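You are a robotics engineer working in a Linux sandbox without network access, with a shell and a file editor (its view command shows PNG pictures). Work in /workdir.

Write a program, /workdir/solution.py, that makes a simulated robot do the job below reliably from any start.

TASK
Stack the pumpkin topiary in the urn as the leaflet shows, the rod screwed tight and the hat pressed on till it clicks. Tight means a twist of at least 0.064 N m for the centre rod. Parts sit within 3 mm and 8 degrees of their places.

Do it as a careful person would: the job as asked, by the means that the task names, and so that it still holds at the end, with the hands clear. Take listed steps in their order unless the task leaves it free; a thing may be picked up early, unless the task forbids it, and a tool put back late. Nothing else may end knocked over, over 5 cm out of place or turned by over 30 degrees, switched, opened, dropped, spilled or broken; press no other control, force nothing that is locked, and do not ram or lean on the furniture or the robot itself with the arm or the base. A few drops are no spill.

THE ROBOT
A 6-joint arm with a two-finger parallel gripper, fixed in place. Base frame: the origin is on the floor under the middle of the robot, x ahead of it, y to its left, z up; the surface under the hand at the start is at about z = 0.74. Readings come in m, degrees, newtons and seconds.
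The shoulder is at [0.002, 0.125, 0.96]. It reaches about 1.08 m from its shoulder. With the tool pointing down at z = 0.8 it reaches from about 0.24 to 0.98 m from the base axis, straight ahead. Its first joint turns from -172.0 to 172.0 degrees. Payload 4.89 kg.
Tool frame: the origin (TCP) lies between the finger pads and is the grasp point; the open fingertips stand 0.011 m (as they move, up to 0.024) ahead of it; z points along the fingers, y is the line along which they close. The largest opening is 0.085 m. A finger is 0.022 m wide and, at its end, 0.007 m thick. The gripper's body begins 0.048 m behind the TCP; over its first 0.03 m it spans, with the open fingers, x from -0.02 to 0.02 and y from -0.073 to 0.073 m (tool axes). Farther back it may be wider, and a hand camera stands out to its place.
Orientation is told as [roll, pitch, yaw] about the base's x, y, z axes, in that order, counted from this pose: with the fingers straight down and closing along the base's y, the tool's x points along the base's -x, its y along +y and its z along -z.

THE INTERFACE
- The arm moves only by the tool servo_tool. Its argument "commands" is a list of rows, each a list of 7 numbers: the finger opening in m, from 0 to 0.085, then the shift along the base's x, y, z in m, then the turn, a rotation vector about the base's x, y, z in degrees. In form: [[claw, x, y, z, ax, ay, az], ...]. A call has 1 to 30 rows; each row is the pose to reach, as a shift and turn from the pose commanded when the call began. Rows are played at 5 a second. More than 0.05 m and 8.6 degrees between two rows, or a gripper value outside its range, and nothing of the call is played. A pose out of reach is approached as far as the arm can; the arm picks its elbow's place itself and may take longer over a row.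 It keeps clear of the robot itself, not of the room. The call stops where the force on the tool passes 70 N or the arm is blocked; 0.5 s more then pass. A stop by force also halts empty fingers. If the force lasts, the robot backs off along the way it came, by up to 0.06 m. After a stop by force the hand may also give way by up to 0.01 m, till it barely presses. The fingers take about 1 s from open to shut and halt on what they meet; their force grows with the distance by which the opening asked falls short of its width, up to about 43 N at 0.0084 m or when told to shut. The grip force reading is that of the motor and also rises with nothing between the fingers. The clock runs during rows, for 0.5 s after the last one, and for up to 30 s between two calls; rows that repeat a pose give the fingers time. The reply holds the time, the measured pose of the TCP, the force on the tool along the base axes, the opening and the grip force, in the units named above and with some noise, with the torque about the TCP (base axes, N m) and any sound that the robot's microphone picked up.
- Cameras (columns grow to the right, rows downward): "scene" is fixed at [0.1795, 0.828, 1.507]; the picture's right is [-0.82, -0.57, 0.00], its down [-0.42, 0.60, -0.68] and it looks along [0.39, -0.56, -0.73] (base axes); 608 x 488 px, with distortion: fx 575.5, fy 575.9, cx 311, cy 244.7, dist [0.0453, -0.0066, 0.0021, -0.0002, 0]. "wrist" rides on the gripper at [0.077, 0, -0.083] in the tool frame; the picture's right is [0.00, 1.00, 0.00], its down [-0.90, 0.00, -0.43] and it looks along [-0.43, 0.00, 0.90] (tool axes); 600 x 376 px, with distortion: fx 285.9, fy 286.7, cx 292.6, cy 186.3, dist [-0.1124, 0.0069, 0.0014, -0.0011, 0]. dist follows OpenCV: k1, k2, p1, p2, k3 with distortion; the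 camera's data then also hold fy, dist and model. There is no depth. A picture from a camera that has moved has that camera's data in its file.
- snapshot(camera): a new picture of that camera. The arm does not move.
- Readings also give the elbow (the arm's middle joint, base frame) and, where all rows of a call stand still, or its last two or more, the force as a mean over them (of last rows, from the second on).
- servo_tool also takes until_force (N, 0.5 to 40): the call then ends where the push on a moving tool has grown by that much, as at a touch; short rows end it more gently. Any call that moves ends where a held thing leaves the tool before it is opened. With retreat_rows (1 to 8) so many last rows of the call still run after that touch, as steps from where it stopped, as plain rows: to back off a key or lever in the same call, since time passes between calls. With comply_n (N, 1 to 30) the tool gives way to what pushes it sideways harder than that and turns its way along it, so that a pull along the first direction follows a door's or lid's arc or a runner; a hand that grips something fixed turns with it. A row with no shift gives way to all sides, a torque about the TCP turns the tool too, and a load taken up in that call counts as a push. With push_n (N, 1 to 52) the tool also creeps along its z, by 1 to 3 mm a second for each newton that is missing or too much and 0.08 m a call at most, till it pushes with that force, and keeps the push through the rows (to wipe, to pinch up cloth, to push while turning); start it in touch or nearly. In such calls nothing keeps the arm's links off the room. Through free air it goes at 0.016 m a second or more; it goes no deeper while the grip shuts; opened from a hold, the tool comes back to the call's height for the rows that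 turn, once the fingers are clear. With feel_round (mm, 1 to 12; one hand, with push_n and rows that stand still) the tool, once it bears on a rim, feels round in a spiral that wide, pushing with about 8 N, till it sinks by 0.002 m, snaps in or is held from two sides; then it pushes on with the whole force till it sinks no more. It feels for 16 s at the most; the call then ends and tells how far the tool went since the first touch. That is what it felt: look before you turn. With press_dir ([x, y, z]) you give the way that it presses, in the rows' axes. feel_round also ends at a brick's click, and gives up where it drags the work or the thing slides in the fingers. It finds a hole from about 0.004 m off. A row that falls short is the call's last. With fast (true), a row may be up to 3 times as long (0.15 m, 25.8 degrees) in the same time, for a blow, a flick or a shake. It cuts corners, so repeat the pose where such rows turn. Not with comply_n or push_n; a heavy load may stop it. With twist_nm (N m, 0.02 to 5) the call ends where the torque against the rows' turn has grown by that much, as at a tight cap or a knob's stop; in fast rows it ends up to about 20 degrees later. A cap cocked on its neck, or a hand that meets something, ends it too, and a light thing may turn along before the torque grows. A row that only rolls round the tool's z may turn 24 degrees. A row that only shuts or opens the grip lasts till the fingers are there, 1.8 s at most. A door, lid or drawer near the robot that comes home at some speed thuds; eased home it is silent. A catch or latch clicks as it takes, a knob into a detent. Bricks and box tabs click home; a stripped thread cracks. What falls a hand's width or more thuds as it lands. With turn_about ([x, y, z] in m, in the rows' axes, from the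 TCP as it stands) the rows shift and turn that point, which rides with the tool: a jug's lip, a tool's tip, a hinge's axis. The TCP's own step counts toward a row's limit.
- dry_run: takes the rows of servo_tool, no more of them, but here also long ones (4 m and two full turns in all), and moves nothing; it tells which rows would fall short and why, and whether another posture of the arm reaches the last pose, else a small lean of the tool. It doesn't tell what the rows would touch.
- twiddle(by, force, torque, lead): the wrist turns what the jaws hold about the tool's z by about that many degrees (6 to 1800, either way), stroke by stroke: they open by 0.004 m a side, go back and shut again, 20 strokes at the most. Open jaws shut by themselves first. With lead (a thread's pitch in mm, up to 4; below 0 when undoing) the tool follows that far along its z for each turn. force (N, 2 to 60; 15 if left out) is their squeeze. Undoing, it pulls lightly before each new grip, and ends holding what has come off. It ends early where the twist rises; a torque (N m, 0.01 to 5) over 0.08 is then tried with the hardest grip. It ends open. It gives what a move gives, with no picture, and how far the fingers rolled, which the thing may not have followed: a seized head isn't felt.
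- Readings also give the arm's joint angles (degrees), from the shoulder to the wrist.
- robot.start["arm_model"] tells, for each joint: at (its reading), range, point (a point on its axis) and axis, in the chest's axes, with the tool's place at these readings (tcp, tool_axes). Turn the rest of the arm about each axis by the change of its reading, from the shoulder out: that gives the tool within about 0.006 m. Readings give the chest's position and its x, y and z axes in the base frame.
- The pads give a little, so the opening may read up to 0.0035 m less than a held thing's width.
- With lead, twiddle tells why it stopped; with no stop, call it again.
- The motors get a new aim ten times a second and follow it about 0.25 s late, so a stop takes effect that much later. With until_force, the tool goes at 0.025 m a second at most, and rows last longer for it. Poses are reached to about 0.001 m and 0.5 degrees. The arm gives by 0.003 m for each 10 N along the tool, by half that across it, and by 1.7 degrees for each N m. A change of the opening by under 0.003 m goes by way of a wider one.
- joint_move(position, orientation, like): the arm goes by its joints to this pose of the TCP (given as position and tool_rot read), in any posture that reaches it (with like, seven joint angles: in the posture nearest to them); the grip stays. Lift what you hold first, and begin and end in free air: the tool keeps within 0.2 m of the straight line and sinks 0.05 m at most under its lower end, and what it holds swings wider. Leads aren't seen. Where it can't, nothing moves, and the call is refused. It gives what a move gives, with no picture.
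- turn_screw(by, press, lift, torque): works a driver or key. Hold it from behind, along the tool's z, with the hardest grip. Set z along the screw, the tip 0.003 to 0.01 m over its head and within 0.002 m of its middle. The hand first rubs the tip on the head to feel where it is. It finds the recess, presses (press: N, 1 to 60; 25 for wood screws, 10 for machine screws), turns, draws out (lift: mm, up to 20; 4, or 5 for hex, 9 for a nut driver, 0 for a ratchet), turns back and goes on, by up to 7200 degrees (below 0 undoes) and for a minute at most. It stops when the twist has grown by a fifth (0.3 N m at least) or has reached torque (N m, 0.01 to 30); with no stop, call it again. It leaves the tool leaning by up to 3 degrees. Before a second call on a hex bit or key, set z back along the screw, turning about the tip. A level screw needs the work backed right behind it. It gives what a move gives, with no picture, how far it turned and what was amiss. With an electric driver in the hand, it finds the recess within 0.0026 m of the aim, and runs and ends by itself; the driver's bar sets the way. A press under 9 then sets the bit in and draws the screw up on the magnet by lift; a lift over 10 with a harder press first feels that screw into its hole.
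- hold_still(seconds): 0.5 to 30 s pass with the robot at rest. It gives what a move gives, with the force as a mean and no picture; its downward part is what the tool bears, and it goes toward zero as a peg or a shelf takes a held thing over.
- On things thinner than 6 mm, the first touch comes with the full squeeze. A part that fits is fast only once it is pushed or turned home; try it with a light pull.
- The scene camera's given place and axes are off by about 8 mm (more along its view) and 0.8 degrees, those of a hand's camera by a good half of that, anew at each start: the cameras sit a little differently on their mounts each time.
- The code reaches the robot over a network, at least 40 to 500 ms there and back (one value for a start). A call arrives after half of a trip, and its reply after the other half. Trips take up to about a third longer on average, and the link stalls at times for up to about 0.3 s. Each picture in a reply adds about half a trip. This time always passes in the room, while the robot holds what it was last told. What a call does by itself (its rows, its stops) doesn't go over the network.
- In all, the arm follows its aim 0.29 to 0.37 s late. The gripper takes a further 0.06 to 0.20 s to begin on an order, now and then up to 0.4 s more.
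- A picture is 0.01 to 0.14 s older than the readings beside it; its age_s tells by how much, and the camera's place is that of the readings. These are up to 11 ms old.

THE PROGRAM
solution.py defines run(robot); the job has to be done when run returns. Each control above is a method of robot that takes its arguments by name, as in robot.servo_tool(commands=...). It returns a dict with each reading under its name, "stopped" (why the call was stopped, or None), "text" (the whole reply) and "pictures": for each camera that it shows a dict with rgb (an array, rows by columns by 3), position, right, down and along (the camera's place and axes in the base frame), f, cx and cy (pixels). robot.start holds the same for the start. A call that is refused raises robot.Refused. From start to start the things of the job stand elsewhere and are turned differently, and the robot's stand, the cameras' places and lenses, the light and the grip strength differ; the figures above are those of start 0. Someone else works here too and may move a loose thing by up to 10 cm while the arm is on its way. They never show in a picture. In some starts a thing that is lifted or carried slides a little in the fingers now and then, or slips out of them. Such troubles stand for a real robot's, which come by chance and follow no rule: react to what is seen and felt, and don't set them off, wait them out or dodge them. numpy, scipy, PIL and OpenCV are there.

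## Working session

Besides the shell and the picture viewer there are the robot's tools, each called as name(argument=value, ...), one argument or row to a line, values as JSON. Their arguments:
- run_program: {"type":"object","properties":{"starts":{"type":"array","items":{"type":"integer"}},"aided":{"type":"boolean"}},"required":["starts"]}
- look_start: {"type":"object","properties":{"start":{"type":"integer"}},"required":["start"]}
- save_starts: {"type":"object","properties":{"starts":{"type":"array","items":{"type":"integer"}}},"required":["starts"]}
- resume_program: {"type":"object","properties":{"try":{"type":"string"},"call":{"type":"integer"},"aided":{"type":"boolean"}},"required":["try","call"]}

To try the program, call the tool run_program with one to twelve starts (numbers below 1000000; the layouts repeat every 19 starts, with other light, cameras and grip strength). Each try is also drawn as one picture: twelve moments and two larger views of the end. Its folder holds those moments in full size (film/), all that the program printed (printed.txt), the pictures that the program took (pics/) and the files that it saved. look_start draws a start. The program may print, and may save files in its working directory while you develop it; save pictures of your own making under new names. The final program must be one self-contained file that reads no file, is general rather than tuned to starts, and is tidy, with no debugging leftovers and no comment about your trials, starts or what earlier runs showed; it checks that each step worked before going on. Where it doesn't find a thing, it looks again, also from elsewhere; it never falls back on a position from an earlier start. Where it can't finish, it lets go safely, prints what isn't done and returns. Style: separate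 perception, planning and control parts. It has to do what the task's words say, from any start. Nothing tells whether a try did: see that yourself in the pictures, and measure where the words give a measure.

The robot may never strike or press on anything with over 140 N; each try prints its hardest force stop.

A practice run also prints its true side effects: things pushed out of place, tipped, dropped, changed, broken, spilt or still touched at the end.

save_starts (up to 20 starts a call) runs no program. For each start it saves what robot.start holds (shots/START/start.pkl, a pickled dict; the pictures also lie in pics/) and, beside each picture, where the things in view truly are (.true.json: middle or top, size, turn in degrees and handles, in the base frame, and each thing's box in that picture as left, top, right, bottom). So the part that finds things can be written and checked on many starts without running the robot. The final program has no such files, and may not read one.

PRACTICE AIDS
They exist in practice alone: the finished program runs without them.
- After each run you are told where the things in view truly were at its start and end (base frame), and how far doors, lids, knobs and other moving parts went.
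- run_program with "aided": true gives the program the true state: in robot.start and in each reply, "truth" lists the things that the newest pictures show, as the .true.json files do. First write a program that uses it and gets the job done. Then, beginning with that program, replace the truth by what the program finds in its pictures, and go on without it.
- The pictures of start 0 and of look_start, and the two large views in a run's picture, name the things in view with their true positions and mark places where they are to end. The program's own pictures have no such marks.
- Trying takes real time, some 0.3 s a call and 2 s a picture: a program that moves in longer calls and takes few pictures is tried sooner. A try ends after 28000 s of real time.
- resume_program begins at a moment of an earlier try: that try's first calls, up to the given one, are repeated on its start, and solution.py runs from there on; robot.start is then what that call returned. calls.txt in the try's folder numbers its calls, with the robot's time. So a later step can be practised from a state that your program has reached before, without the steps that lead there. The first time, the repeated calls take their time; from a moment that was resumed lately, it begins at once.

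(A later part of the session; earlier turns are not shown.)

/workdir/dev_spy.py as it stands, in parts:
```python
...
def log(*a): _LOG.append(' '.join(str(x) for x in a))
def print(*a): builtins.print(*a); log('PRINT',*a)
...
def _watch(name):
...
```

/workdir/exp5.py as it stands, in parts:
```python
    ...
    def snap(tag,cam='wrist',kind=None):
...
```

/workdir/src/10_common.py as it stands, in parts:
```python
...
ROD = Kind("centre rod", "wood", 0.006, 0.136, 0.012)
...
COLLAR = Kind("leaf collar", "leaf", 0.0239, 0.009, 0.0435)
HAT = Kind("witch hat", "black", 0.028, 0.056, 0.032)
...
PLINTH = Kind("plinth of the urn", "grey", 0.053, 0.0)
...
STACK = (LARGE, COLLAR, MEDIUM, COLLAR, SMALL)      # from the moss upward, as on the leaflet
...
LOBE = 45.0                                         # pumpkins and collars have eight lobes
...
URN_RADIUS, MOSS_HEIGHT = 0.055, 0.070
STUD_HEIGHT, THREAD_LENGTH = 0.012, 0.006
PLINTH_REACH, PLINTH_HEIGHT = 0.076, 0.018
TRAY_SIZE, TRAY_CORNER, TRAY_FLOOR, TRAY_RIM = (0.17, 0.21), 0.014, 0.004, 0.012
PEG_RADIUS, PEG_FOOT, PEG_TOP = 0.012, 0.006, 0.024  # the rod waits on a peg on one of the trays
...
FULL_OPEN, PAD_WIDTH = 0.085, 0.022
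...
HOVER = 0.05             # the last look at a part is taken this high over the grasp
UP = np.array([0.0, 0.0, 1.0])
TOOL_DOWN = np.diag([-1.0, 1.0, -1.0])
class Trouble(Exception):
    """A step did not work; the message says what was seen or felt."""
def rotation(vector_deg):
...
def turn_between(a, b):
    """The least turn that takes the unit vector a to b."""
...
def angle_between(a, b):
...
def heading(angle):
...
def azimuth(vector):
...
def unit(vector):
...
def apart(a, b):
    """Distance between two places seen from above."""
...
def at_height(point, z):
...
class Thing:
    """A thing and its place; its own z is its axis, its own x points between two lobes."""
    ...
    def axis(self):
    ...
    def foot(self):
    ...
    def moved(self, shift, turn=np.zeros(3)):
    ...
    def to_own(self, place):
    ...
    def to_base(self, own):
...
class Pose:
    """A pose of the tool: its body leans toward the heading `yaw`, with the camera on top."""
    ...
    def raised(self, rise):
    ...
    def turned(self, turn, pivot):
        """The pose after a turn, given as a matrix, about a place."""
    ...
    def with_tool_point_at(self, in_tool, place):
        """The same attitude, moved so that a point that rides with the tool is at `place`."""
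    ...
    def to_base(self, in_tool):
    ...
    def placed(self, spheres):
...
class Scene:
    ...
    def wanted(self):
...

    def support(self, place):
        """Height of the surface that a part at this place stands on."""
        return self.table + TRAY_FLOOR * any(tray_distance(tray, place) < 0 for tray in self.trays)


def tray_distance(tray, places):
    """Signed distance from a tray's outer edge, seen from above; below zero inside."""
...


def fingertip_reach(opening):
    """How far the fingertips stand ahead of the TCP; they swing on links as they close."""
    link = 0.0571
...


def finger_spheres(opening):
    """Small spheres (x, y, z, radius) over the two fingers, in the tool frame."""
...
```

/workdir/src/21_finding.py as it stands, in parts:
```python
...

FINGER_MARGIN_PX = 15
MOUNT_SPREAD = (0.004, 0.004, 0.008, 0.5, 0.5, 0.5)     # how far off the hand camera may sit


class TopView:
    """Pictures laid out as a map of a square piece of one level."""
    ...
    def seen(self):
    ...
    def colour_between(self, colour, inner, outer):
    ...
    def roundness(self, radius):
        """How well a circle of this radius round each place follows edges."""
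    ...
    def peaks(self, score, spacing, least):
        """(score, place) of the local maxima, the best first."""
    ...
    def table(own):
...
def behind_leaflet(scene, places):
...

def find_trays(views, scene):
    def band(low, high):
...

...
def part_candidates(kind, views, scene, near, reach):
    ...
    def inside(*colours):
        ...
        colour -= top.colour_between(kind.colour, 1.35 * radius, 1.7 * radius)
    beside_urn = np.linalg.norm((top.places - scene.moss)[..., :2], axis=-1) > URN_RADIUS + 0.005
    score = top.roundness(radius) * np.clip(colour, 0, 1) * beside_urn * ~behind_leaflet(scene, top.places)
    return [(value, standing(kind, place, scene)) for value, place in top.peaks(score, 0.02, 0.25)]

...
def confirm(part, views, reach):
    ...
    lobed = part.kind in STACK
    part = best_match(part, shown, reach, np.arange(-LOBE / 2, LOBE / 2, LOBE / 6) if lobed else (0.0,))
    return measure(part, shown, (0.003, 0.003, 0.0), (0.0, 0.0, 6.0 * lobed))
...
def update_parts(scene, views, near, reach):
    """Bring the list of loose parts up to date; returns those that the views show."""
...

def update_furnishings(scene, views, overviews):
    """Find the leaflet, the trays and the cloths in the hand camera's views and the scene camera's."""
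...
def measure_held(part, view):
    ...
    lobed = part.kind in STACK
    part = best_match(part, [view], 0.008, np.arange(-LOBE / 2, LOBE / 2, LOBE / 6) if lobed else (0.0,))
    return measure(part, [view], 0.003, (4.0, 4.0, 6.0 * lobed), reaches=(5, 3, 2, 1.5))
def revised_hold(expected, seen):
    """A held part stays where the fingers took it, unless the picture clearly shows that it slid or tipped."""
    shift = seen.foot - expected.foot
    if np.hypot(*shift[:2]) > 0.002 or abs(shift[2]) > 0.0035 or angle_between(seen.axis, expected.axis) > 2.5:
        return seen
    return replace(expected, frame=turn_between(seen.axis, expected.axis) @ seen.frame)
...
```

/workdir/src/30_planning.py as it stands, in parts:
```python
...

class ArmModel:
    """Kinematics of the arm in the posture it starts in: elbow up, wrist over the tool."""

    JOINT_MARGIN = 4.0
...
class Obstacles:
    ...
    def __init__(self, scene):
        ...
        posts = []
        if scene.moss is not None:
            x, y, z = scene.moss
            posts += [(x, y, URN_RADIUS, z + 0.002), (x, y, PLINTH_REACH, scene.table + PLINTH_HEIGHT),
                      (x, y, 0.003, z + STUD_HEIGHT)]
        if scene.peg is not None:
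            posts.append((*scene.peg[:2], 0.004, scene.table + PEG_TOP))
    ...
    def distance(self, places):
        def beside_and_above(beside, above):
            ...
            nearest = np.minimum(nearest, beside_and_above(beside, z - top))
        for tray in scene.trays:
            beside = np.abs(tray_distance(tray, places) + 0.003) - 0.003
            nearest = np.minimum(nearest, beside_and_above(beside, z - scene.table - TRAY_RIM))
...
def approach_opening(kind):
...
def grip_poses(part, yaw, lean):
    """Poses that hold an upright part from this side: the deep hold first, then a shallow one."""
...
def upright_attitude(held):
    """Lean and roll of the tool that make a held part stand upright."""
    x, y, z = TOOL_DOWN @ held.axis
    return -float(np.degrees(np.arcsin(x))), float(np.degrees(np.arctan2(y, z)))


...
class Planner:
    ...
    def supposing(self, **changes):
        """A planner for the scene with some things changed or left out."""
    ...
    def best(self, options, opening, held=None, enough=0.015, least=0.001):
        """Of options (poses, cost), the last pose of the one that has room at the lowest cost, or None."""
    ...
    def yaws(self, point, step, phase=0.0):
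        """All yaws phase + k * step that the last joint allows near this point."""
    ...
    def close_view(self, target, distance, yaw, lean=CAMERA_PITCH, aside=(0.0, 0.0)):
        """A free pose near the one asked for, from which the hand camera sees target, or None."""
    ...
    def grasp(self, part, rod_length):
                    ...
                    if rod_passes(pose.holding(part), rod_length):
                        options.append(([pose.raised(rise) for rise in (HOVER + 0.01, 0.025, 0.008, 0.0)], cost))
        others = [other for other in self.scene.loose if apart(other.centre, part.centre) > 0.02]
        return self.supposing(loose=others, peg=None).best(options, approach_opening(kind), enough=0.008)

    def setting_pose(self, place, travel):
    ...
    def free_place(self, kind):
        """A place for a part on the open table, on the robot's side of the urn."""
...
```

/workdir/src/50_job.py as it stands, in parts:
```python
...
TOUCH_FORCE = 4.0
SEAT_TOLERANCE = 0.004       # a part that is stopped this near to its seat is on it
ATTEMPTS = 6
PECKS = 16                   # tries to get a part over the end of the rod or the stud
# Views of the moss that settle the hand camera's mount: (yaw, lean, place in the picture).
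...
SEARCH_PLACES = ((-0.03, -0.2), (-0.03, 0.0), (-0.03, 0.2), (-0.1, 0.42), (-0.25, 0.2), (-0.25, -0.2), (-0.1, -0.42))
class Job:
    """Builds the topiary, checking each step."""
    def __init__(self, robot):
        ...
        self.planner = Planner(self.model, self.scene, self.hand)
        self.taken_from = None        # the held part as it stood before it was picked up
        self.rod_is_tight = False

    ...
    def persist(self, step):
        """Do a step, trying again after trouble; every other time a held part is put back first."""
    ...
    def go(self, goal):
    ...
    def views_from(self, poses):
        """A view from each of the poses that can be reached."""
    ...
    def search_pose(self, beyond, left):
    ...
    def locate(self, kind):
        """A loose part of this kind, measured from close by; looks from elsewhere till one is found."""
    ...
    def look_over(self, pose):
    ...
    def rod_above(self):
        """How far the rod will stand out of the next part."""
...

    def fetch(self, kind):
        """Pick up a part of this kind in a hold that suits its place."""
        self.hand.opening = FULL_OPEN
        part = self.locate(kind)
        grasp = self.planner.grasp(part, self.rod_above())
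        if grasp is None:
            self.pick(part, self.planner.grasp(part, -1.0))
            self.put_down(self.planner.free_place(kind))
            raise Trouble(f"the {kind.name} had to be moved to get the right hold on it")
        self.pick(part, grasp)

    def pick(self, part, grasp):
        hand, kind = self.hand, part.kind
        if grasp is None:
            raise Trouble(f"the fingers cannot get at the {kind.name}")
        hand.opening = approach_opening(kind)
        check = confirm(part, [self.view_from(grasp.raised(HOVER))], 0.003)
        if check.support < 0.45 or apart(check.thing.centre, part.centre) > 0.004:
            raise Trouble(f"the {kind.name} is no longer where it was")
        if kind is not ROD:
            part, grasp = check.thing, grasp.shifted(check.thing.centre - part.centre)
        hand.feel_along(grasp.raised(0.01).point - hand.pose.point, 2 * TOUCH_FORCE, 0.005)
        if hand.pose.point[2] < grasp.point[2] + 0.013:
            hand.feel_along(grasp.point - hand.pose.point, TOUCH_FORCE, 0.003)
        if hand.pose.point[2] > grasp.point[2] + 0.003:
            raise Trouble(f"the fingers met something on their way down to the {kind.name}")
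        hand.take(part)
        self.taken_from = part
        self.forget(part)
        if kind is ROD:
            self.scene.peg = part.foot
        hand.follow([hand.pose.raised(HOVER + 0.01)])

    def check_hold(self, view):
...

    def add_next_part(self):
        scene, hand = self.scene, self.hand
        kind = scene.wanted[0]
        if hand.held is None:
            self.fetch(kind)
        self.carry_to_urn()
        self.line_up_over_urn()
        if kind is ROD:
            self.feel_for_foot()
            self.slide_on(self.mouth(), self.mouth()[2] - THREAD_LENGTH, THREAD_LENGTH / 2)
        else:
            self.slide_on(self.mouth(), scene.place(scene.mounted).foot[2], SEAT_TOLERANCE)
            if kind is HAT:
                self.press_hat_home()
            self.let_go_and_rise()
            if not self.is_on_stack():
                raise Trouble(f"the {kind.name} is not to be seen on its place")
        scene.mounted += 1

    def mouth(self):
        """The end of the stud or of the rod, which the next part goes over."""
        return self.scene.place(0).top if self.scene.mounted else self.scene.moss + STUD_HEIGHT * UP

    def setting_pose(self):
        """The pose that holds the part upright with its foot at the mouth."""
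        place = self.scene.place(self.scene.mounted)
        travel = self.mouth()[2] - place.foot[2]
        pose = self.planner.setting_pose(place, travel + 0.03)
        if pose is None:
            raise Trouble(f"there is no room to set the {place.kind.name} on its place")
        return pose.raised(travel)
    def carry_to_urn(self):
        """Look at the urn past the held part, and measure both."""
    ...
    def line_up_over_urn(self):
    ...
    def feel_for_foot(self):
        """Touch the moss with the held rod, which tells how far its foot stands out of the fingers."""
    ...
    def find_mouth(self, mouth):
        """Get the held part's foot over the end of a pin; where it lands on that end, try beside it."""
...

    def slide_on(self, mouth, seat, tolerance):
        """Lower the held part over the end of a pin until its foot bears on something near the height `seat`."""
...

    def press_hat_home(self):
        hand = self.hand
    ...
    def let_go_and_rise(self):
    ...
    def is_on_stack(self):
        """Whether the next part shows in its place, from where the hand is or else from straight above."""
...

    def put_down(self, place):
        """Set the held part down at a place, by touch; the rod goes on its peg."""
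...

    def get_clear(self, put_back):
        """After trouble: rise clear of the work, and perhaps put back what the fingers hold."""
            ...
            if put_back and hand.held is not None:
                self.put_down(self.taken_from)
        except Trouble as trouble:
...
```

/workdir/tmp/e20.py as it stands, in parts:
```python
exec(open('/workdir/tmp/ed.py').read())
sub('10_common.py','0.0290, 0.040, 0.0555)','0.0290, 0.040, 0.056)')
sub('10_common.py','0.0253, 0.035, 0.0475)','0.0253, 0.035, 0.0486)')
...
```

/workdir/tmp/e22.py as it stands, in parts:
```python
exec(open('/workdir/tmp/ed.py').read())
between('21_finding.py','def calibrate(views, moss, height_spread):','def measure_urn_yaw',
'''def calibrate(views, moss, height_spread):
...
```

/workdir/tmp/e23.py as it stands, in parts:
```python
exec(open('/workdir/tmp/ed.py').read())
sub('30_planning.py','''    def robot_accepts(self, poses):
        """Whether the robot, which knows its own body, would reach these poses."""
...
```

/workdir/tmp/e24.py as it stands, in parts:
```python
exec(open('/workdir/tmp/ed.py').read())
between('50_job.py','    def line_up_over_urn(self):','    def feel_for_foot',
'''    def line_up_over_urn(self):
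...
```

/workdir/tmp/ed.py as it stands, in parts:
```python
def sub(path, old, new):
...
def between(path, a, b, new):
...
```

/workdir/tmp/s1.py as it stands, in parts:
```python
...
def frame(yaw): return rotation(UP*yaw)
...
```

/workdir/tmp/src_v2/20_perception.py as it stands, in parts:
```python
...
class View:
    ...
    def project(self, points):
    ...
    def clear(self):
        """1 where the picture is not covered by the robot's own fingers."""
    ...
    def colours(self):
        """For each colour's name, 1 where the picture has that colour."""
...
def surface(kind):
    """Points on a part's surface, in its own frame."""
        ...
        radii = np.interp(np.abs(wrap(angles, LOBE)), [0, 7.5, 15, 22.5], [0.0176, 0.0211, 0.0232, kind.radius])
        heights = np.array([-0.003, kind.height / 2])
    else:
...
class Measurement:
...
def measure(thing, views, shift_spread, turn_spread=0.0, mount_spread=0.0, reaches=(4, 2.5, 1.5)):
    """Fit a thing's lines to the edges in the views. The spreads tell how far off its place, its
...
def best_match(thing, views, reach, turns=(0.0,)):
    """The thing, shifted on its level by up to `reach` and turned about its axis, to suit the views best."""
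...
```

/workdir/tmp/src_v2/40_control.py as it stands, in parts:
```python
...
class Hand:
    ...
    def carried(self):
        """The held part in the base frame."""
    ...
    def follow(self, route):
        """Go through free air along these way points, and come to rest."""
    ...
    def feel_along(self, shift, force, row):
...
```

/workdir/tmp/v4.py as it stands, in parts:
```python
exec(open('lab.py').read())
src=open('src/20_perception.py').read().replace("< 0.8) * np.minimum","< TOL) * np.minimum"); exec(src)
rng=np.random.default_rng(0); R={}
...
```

```bash
cd /workdir; cp -r src tmp/src_v3; cat > tmp/e25.py <<'EOF'
exec(open('/workdir/tmp/ed.py').read())
# perception
sub('21_finding.py','''def update_furnishings(scene, views, overviews):''','''def find_leaf_patches(views, scene):
    """Places on the table that have the colour of a collar, however it lies; the clearest first."""
    top = TopView(views, at_height(scene.moss, scene.table + TRAY_RIM), 0.6, 0.003)
    score = cv2.GaussianBlur(top.colour_between("leaf", 0.0, COLLAR.radius), (0, 0), 2.0)
    return [place for _, place in top.peaks(score * open_table(scene, top.places), 0.03, 0.1)]


def patch_near(view, colour, place):
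    """The pixels of the patch of this colour that is nearest to a place, or None."""
    labels = ndimage.label(ndimage.binary_opening(view.colours[colour], iterations=2))[0]
    rows, columns = np.nonzero(labels)
    if not len(rows):
        return None
    pixels, labels = np.c_[columns, rows], labels[rows, columns]
    return pixels[labels == labels[np.linalg.norm(pixels - view.project(place), axis=1).argmin()]]


def measure_fallen_collar(near, views):
    """A collar in any attitude, fitted first to the extent of its patch in each view, then to its edges."""
    directions, corners = heading(np.arange(0, 360, 15.0))[:, :2].T, surface(COLLAR).reshape(-1, 2, 3)[::6].reshape(-1, 3)
    patches = [(view, patch_near(view, COLLAR.colour, near)) for view in views]
    extents = [(view, (patch @ directions).max(0)) for view, patch in patches if patch is not None]
    if len(extents) < 2:
        return Measurement(Thing(COLLAR, near), 0.0, 0.0)

    def posed(values):
        return Thing(COLLAR, near + 0.02 * values[:3], rotation(45 * values[3:]))

    def misses(values):
        points = posed(values).to_base(corners)
        return np.concatenate([(view.project(points) @ directions).max(0) - extent for view, extent in extents])

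    fits = [optimize.least_squares(misses, np.append(np.zeros(3), heading(way)), loss="cauchy", f_scale=2.0, max_nfev=40)
            for way in np.arange(0, 360, 45.0)]
    collar = best_match(posed(min(fits, key=lambda fit: fit.cost).x), views, 0.0, LOBE_TURNS)
    if collar.axis[2] < 0:
        collar = collar.moved(0.0, 180 * collar.frame[:, 0])
    return measure(collar, views, 0.002, 5.0)


def update_furnishings(scene, views, overviews):''')
sub('21_finding.py','''    beside_urn = np.linalg.norm((top.places - scene.moss)[..., :2], axis=-1) > URN_RADIUS + 0.005
    score = top.roundness(radius) * np.clip(colour, 0, 1) * beside_urn * ~behind_leaflet(scene, top.places)
''','''    score = top.roundness(radius) * np.clip(colour, 0, 1) * open_table(scene, top.places)
''')
sub('21_finding.py','''def find_trays(views, scene):''','''def open_table(scene, places):
    """Whether places are where a loose part can be: not in the urn, and not behind the leaflet."""
    beside_urn = np.linalg.norm((places - scene.moss)[..., :2], axis=-1) > URN_RADIUS + 0.005
    return beside_urn & ~behind_leaflet(scene, places)


def find_trays(views, scene):''')
sub('21_finding.py','FINGER_MARGIN_PX = 15\n','FINGER_MARGIN_PX = 15\nLOBE_TURNS = np.arange(-LOBE / 2, LOBE / 2, LOBE / 6)\n')
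sub('21_finding.py','shown, reach, np.arange(-LOBE / 2, LOBE / 2, LOBE / 6) if lobed','shown, reach, LOBE_TURNS if lobed')
sub('21_finding.py','0.008, np.arange(-LOBE / 2, LOBE / 2, LOBE / 6) if lobed','0.008, LOBE_TURNS if lobed')
sub('21_finding.py','''    shift = seen.foot - expected.foot
    if np.hypot(*shift[:2]) > 0.002 or abs(shift[2]) > 0.0035 or angle_between(seen.axis, expected.axis) > 2.5:
''','''    shift, tipped = seen.foot - expected.foot, angle_between(seen.axis, expected.axis)
    if np.hypot(*shift[:2]) > 0.002 or abs(shift[2]) > 0.0035 or tipped > (5.0 if seen.kind is COLLAR else 2.5):
''')
sub('20_perception.py','heights = np.array([-0.003, kind.height / 2])','heights = np.array([-0.0035, kind.height / 2])') if False else None
# common
sub('10_common.py','PLINTH_REACH, PLINTH_HEIGHT = 0.076, 0.018','PLINTH_HEIGHT = 0.018')
between('10_common.py','def tray_distance(tray, places):','def fingertip_reach','''def box_distance(own, half_size, corner):
    """Signed distance from the edge of a rectangle with round corners, seen from above; below zero inside."""
    over = np.abs(own[..., :2]) - half_size + corner
    return np.linalg.norm(np.maximum(over, 0), axis=-1) + np.minimum(over.max(-1), 0) - corner


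def tray_distance(tray, places):
    return box_distance(tray.to_own(places), np.array(TRAY_SIZE) / 2, TRAY_CORNER)


''')
sub('10_common.py','''    def support(self, place):
''','''    def lies_flat(self, part):
        return part.tilt < 4.0 and part.foot[2] < self.support(part.centre) + 0.0025

    def support(self, place):
''')
# planning
sub('30_planning.py','''            posts += [(x, y, URN_RADIUS, z + 0.002), (x, y, PLINTH_REACH, scene.table + PLINTH_HEIGHT),
                      (x, y, 0.003, z + STUD_HEIGHT)]
''','''            posts += [(x, y, URN_RADIUS, z + 0.002), (x, y, 0.003, z + STUD_HEIGHT)]
''')
sub('30_planning.py','''        for tray in scene.trays:
            beside = np.abs''','''        if scene.moss is not None:
            beside = box_distance((places - scene.moss) @ rotation(scene.urn_yaw * UP), PLINTH.radius + 0.002, 0.0)
            nearest = np.minimum(nearest, beside_and_above(beside, z - scene.table - PLINTH_HEIGHT))
        for tray in scene.trays:
            beside = np.abs''')
sub('30_planning.py','''    """Lean and roll of the tool that make a held part stand upright."""
    x, y, z = TOOL_DOWN @ held.axis
    return -float(np.degrees(np.arcsin(x))), float(np.degrees(np.arctan2(y, z)))
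''','''    """Lean and roll of the tool that make a held part stand upright, as far as the tool can lean."""
    x, y, z = TOOL_DOWN @ held.axis * -np.sign(held.axis[2])
    return float(np.clip(-np.degrees(np.arcsin(x)), -30, 48)), float(np.degrees(np.arctan2(y, max(z, 0.5))))
''')
sub('30_planning.py','''        others = [other for other in self.scene.loose if apart(other.centre, part.centre) > 0.02]
        return self.supposing(loose=others, peg=None).best(options, approach_opening(kind), enough=0.008)
''','''        return self.best_grasp(part, options, least=0.001)

    def grasp_of_fallen(self, collar):
        """A pose that holds a collar in any attitude by two leaves that are about level; None if there is none."""
        fingers, options = finger_spheres(approach_opening(COLLAR)), []
        for leaf in heading(np.arange(LOBE / 2, 360, LOBE)) @ collar.frame.T:
            slope = turn_between(unit(at_height(leaf, 0.0)), leaf)
            for yaw in self.yaws(collar.centre, 360, azimuth(leaf) - 90) if abs(leaf[2]) < 0.45 else ():
                for pose in (each for lean in self.LEANS for each in grip_poses(collar, yaw, lean)):
                    pose = pose.turned(slope, collar.centre)
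                    if pose.placed(fingers)[:, 2].min() > self.scene.support(collar.centre) + 0.002:
                        options.append(([pose.raised(rise) for rise in APPROACH], abs(leaf[2])))
        return self.best_grasp(collar, options, least=-0.002)

    def best_grasp(self, part, options, least):
        others = [other for other in self.scene.loose if apart(other.centre, part.centre) > 0.02]
        return self.supposing(loose=others, peg=None).best(options, approach_opening(part.kind), enough=0.008, least=least)
''')
sub('30_planning.py','for rise in (HOVER + 0.01, 0.025, 0.008, 0.0)], cost))','for rise in APPROACH], cost))')
sub('30_planning.py','''

class ArmModel:''','''
APPROACH = (HOVER + 0.01, 0.025, 0.008, 0.0)      # heights over a grasp at which the hand needs room


class ArmModel:''')
# job
between('50_job.py','    def fetch(self, kind):','    def pick(self','''    def fetch(self, kind):
        """Pick up a part of this kind in a hold that suits its place; if it stands too close to
        other things for that, it is first moved to a free place."""
        self.hand.opening = FULL_OPEN
        part = self.locate(kind)
        grasp = self.planner.grasp(part, self.rod_above())
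        if grasp is None:
            self.move_to_free_place(part, self.planner.grasp(part, -1.0))
            part = self.locate(kind)
            grasp = self.planner.grasp(part, self.rod_above())
        self.pick(part, grasp)

    def move_to_free_place(self, part, grasp):
        self.pick(part, grasp)
        self.home = self.planner.free_place(part.kind)
        self.put_down()
        self.hand.opening = FULL_OPEN

    def lay_out_collars(self):
        """See how the loose collars lie after one got away, and lay flat any that leans or stands on edge."""
        scene = self.scene
        self.hand.opening = FULL_OPEN
        views = self.views_from(self.search_pose(*place) for place in SEARCH_PLACES[:4])
        update_parts(scene, views, scene.moss, 0.45)
        for place in find_leaf_patches(views, scene)[:scene.wanted.count(COLLAR)]:
            yaw = azimuth(place - scene.moss)
            found = measure_fallen_collar(place, self.views_from(
                self.planner.close_view(place, 0.2, yaw + turn, 0.0) for turn in (-100, 0, 100)))
            if found.support > 0.5 and not scene.lies_flat(found.thing):
                self.move_to_free_place(found.thing, self.planner.grasp_of_fallen(found.thing))
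        self.home = None

''')
sub('50_job.py','''        hand.take(part)
        self.taken_from = part
''','''        self.home = part
        hand.take(part)
''')
sub('50_job.py','''        self.taken_from = None        # the held part as it stood before it was picked up
''','''        self.home = None              # where the part in work can be put down; None between parts
''')
between('50_job.py','    def add_next_part(self):','    def mouth(self)','''    def add_next_part(self):
        """A part that got away may have dropped into its place, or may lie askew on the table."""
        kind = self.scene.wanted[0]
        got_away = self.home is not None and self.hand.held is None
        if not (got_away and kind in STACK and self.is_on_stack()):
            if got_away and kind is COLLAR:
                self.lay_out_collars()
            if self.hand.held is None:
                self.fetch(kind)
            self.carry_to_urn()
            self.line_up_over_urn()
            self.set_on_place()
        self.home = None
        self.scene.mounted += 1

    def set_on_place(self):
        place = self.scene.place(self.scene.mounted)
        if place.kind is ROD:
            self.feel_for_foot()
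            thread = self.mouth()[2] - THREAD_LENGTH
            self.slide_on(self.mouth(), thread + THREAD_LENGTH / 2, thread - THREAD_LENGTH / 2)
            return
        self.slide_on(self.mouth(), place.foot[2] + SEAT_TOLERANCE, place.foot[2] - MOST_SLIDE)
        if place.kind is HAT:
            self.press_hat_home()
        self.let_go_and_rise()
        if not self.is_on_stack():
            raise Trouble(f"the {place.kind.name} is not to be seen on its place")

''')
between('50_job.py','    def slide_on(self','    def press_hat_home','''    def slide_on(self, mouth, highest, lowest):
        """Lower the held part over the end of a pin until its foot bears on something between two heights."""
        hand = self.hand
        kind, hand.heard = hand.held.kind, ""
        self.find_mouth(mouth)
        for _ in range(12):
            left = hand.carried.foot[2] - highest
            touched = (left > 0.008 and hand.feel_along((0.004 - left) * UP, TOUCH_FORCE, 0.005)
                       or hand.feel_along((lowest - 0.002 - hand.carried.foot[2]) * UP, TOUCH_FORCE, 0.0015))
            if hand.carried.foot[2] < lowest:
                raise Trouble(f"the {kind.name} found nothing to sit on")
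            if touched and hand.carried.foot[2] < highest:
                return
            hand.give_way(hand.carried.centre if kind in STACK else hand.carried.foot, may_turn=kind is not ROD)
        raise Trouble(f"the {kind.name} sticks before it is on its place")

''')
sub('50_job.py','''SEAT_TOLERANCE = 0.004       # a part that is stopped this near to its seat is on it
''','''SEAT_TOLERANCE = 0.004       # a part that is stopped this near to its seat is on it
MOST_SLIDE = 0.011           # a part may have slid this far in the fingers without it being seen
''')
between('50_job.py','    def put_down(self, place):','    def get_clear','''    def put_down(self):
        """Set the held part down at its home, by touch; the rod goes on its peg."""
        hand, place = self.hand, self.home
        pose = self.planner.supposing(peg=None).setting_pose(place, HOVER)
        if pose is None:
            raise Trouble(f"there is no room to put the {place.kind.name} down")
        self.go(pose.raised(HOVER))
        if place.kind is ROD:
            mouth = place.foot + (PEG_TOP - PEG_FOOT) * UP
            self.slide_on(mouth, place.foot[2] + MOST_SLIDE, place.foot[2] - MOST_SLIDE)
        elif not hand.feel_along((-HOVER - MOST_SLIDE) * UP, TOUCH_FORCE, 0.003):
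            raise Trouble(f"nothing was felt under the {place.kind.name}")
        hand.set_opening(approach_opening(place.kind))
        self.scene.loose.append(place)
        hand.follow([hand.pose.raised(HOVER)])

''')
sub('50_job.py','self.put_down(self.taken_from)','self.put_down()')
EOF
python3 tmp/e25.py; ./build.sh; grep -n "PLINTH_REACH\|taken_from" src/*.py
cat > exp13.py <<'EOF'

_watch('measure_fallen_collar'); _watch('find_leaf_patches')
def _run(robot):
    job=Job(robot); job.persist(job.survey); sc,hand=job.scene,job.hand
    rng=np.random.default_rng(int(abs(hand.pose.point[0])*1e6)); job.rod_above=lambda:0.085
    states=[]; snap=robot.snapshot
    def snapshot(**k):
        r=snap(**k)
        if hand.held is None: states.extend((t['centre'],t['tilt']) for t in r['truth'] if 'leaf ' in t['name'] and (3<t['tilt']<177 or t['centre'][2]>.751) and t['centre'][2]<.83)
        return r
    robot.snapshot=snapshot
    def get():
        if hand.held is None:
            if job.home is not None:
                job.lay_out_collars(); n=len(states); job.look_over(job.search_pose(*SEARCH_PLACES[1]))
                if len(states)>n: print('STILL',states[-1])
            job.fetch(COLLAR)
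    what=''
    for n in range(7):
        states.clear(); log('CYCLE',n)
        try: job.persist(get); ok='ok'
        except Trouble: ok='FAILED'
        if n: print(n,what,states[:1],ok)
        if ok=='FAILED' or n==6: break
        for _ in range(50):
            what=rng.choice(['rim','rim','rim','plinth','part','edge']); d=heading(rng.uniform(0,360)); lean=27; z=.79
            if what=='rim':
                t=sc.trays[rng.integers(2)]; rr=np.arange(0,.2,.001); p=t.centre+d*(rr[np.abs(tray_distance(t,t.centre+rr[:,None]*d)).argmin()]+rng.uniform(-.022,.018))
            elif what=='plinth': p=sc.moss+d*rng.uniform(.075,.095)
            elif what=='part': p=rng.choice([q for q in sc.loose if q.kind is not ROD]).centre+d*rng.uniform(.025,.04); z=.81
            else: p=job.planner.free_place(COLLAR).centre; lean=-35; z=.8
            pose=job.planner.best([([Pose(p,y,lean).with_tool_point_at(hand.held.centre,at_height(p,z+dz))],dz*100) for y in job.planner.yaws(p,30) for dz in (0,.02,.04)],.07,hand.held,least=.004)
            if pose is not None and np.hypot(*p[:2])<.9: break
        try: job.go(pose)
        except Trouble as t: print('exp',t); what='?'
        hand.set_opening(.07); job.get_clear(False)
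    if hand.held: job.put_down()
EOF
./build.sh dev exp13.py
```

```text
(no output)
```

run_program(
  starts=[0,1,6,12],
  aided=true,
)

```text
start 0: the program ran to its end; ended at 801 s after 533 calls; force stops 0; side effects: none; picture: runs/033_start0/film.png
truly, at the start (base frame, m): granite urn middle [0.598, 0.268, 0.781], turned 44.0 degrees; large bored pumpkin middle [0.387, 0.292, 0.76], turned 104.0 degrees; leaf collar middle [0.535, 0.598, 0.744], turned -42.0 degrees; medium bored pumpkin middle [0.559, 0.11, 0.761], turned -59.0 degrees; leaf collar middle [0.616, 0.473, 0.748], turned 74.0 degrees; small bored pumpkin middle [0.661, 0.119, 0.759], turned 178.0 degrees; centre rod middle [0.635, 0.415, 0.814], turned -90.0 degrees; witch hat middle [0.401, 0.508, 0.768], turned 54.0 degrees; trimming tray middle [0.58, 0.45, 0.752], turned -90.0 degrees
truly, at the end (base frame, m): granite urn middle [0.598, 0.268, 0.781], turned 44.0 degrees; large bored pumpkin middle [0.387, 0.292, 0.76], turned 104.0 degrees; leaf collar middle [0.535, 0.598, 0.744], turned -42.0 degrees; medium bored pumpkin middle [0.562, 0.112, 0.761], turned -61.0 degrees; leaf collar middle [0.435, 0.194, 0.744], turned 135.0 degrees; small bored pumpkin middle [0.661, 0.119, 0.759], turned 178.0 degrees; centre rod middle [0.635, 0.415, 0.814], turned -90.0 degrees; witch hat middle [0.401, 0.508, 0.768], turned 54.0 degrees; pumpkin tray middle [0.593, 0.073, 0.746], turned -93.0 degrees; trimming tray middle [0.58, 0.45, 0.752], turned -90.0 degrees; topiary leaflet middle [0.854, 0.255, 0.873], turned -87.0 degrees
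Trying again: the fingers shut to 0 mm, which does not suit the leaf collar.
1 rim [] ok
2 rim [] ok
3 edge [] ok
4 rim [([0.497, 0.096, 0.755], 17)] ok
5 edge [] ok
6 rim [([0.53, -0.021, 0.752], 20)] ok

start 1: the program ran to its end; ended at 1023 s after 2761 calls; force stops 0; side effects: none; picture: runs/033_start1/film.png
truly, at the start (base frame, m): granite urn middle [0.249, -0.553, 0.781], turned -60.0 degrees; large bored pumpkin middle [0.122, -0.604, 0.764], turned -82.0 degrees; leaf collar middle [0.315, -0.724, 0.744], turned 64.0 degrees; medium bored pumpkin middle [-0.076, -0.597, 0.757], turned -6.0 degrees; leaf collar middle [0.434, -0.661, 0.748], turned 47.0 degrees; small bored pumpkin middle [0.132, -0.722, 0.759], turned 113.0 degrees; centre rod middle [0.415, -0.735, 0.814], turned -180.0 degrees; witch hat middle [0.222, -0.786, 0.768], turned -56.0 degrees; pumpkin tray middle [0.07, -0.68, 0.746], turned -180.0 degrees
truly, at the end (base frame, m): granite urn middle [0.249, -0.553, 0.781], turned -60.0 degrees; large bored pumpkin middle [0.122, -0.604, 0.764], turned -82.0 degrees; leaf collar middle [-0.187, -0.578, 0.744], turned -49.0 degrees; medium bored pumpkin middle [-0.076, -0.597, 0.757], turned -6.0 degrees; leaf collar middle [0.302, -0.378, 0.744], turned 3.0 degrees; small bored pumpkin middle [0.132, -0.722, 0.759], turned 113.0 degrees; centre rod middle [0.415, -0.735, 0.814], turned 180.0 degrees; witch hat middle [0.222, -0.786, 0.768], turned -56.0 degrees; trimming tray middle [0.45, -0.68, 0.752], turned 180.0 degrees; pumpkin tray middle [0.07, -0.68, 0.746], turned -180.0 degrees
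1 part [] ok
2 plinth [] ok
3 rim [] ok
4 edge [] ok
5 plinth [] ok
6 edge [] ok

start 6: the program ran to its end; ended at 513 s after 441 calls; force stops 0; side effects: none; picture: runs/033_start6/film.png
truly, at the start (base frame, m): granite urn middle [0.66, 0.241, 0.781], turned 87.0 degrees; large bored pumpkin middle [0.77, -0.005, 0.76], turned -89.0 degrees; leaf collar middle [0.55, 0.24, 0.744], turned 120.0 degrees; medium bored pumpkin middle [0.76, 0.133, 0.757], turned 23.0 degrees; leaf collar middle [0.544, 0.516, 0.744], turned 93.0 degrees; small bored pumpkin middle [0.549, 0.164, 0.755], turned 42.0 degrees; centre rod middle [0.69, 0.374, 0.814], turned -89.0 degrees; witch hat middle [0.692, 0.448, 0.772], turned -18.0 degrees
truly, at the end (base frame, m): granite urn middle [0.66, 0.241, 0.781], turned 87.0 degrees; large bored pumpkin middle [0.77, -0.005, 0.76], turned -89.0 degrees; leaf collar middle [0.433, 0.192, 0.744], turned 134.0 degrees; medium bored pumpkin middle [0.76, 0.133, 0.757], turned 23.0 degrees; leaf collar middle [0.544, 0.516, 0.744], turned 93.0 degrees; small bored pumpkin middle [0.549, 0.164, 0.755], turned 42.0 degrees; centre rod middle [0.69, 0.374, 0.814], turned -89.0 degrees; witch hat middle [0.692, 0.448, 0.772], turned -18.0 degrees; pumpkin tray middle [0.63, 0.02, 0.746], turned -90.0 degrees; trimming tray middle [0.634, 0.408, 0.752], turned -89.0 degrees
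1 edge [] ok
2 edge [] ok
3 edge [] ok
4 rim [([0.575, 0.518, 0.751], 18)] ok
5 rim [] ok
6 edge [] ok

start 12: the program ran to its end; ended at 687 s after 561 calls; force stops 0; side effects: none; picture: runs/033_start12/film.png
truly, at the start (base frame, m): granite urn middle [0.355, -0.569, 0.781], turned 62.0 degrees; large bored pumpkin middle [0.227, -0.773, 0.76], turned -157.0 degrees; leaf collar middle [0.32, -0.761, 0.744], turned -161.0 degrees; medium bored pumpkin middle [0.125, -0.552, 0.761], turned -107.0 degrees; leaf collar middle [0.591, -0.619, 0.748], turned 90.0 degrees; small bored pumpkin middle [0.234, -0.548, 0.759], turned 91.0 degrees; centre rod middle [0.515, -0.685, 0.814], turned -180.0 degrees; witch hat middle [0.442, -0.76, 0.768], turned -135.0 degrees; purple t-shirt middle [-0.055, -0.782, 0.776], its own corners (two of the hem, then the upper outer ends) [[0.025, -0.782, 0.742], [-0.048, -0.793, 0.742], [-0.102, -0.69, 0.741], [0.0, -0.865, 0.741]], the middle of its top edge [-0.137, -0.769, 0.745], 19% lying open; pumpkin tray middle [0.176, -0.629, 0.746], turned 180.0 degrees
truly, at the end (base frame, m): granite urn middle [0.355, -0.569, 0.781], turned 62.0 degrees; large bored pumpkin middle [0.211, -0.774, 0.76], turned -132.0 degrees; leaf collar middle [0.185, -0.586, 0.767], turned 115.0 degrees; medium bored pumpkin middle [0.079, -0.393, 0.757], turned 121.0 degrees; leaf collar middle [0.138, -0.434, 0.752], turned -112.0 degrees; small bored pumpkin middle [0.263, -0.599, 0.767], turned 25.0 degrees; centre rod middle [0.214, -0.478, 0.822], turned -2.0 degrees; witch hat middle [0.343, -0.803, 0.768], turned -46.0 degrees; trimming tray middle [0.163, -0.526, 0.764], turned -20.0 degrees;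 pumpkin tray middle [0.174, -0.627, 0.746], turned 180.0 degrees; purple t-shirt middle [-0.055, -0.782, 0.776], its own corners (two of the hem, then the upper outer ends) [[0.025, -0.782, 0.742], [-0.048, -0.793, 0.742], [-0.102, -0.69, 0.741], [0.0, -0.865, 0.741]], the middle of its top edge [-0.137, -0.769, 0.745], 19% lying open
1 plinth [] ok
2 rim [([0.487, -0.612, 0.753], 11)] ok
3 rim [([0.071, -0.675, 0.751], 17)] ok
4 rim [] ok
exp the leaf collar slipped out of the fingers
Trying again: the fingers shut to 3 mm, which does not suit the leaf collar.
Trying again: the fingers shut to 0 mm, which does not suit the leaf collar.
Trying again: the fingers met something on their way down to the leaf collar.
Trying again: the fingers met something on their way down to the leaf collar.
Trying again: the fingers met something on their way down to the leaf collar.
Trying again: the fingers met something on their way down to the leaf collar.
5 ? [([0.171, -0.596, 0.786], 13)] FAILED
```

```bash
cd /workdir && ls && ls runs | tail -8 && wc -l src/*.py
```

```text
aided_v1.py
build.sh
dev_aided.py
dev_spy.py
ds.py
exp1.py
exp10.py
exp11.py
exp12.py
exp13.py
exp2.py
exp3.py
exp4.py
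exp5.py
exp6.py
exp7.py
exp8.py
exp9.py
lab.py
lg.sh
lib0.py
pics
runs
shots
show.py
solution.py
src
start0
t.py
tmp
032_start5
032_start6
032_start7
032_start9
033_start0
033_start1
033_start12
033_start6
  294 src/10_common.py
  281 src/20_perception.py
  358 src/21_finding.py
  395 src/30_planning.py
  136 src/40_control.py
  417 src/50_job.py
 1881 total
```

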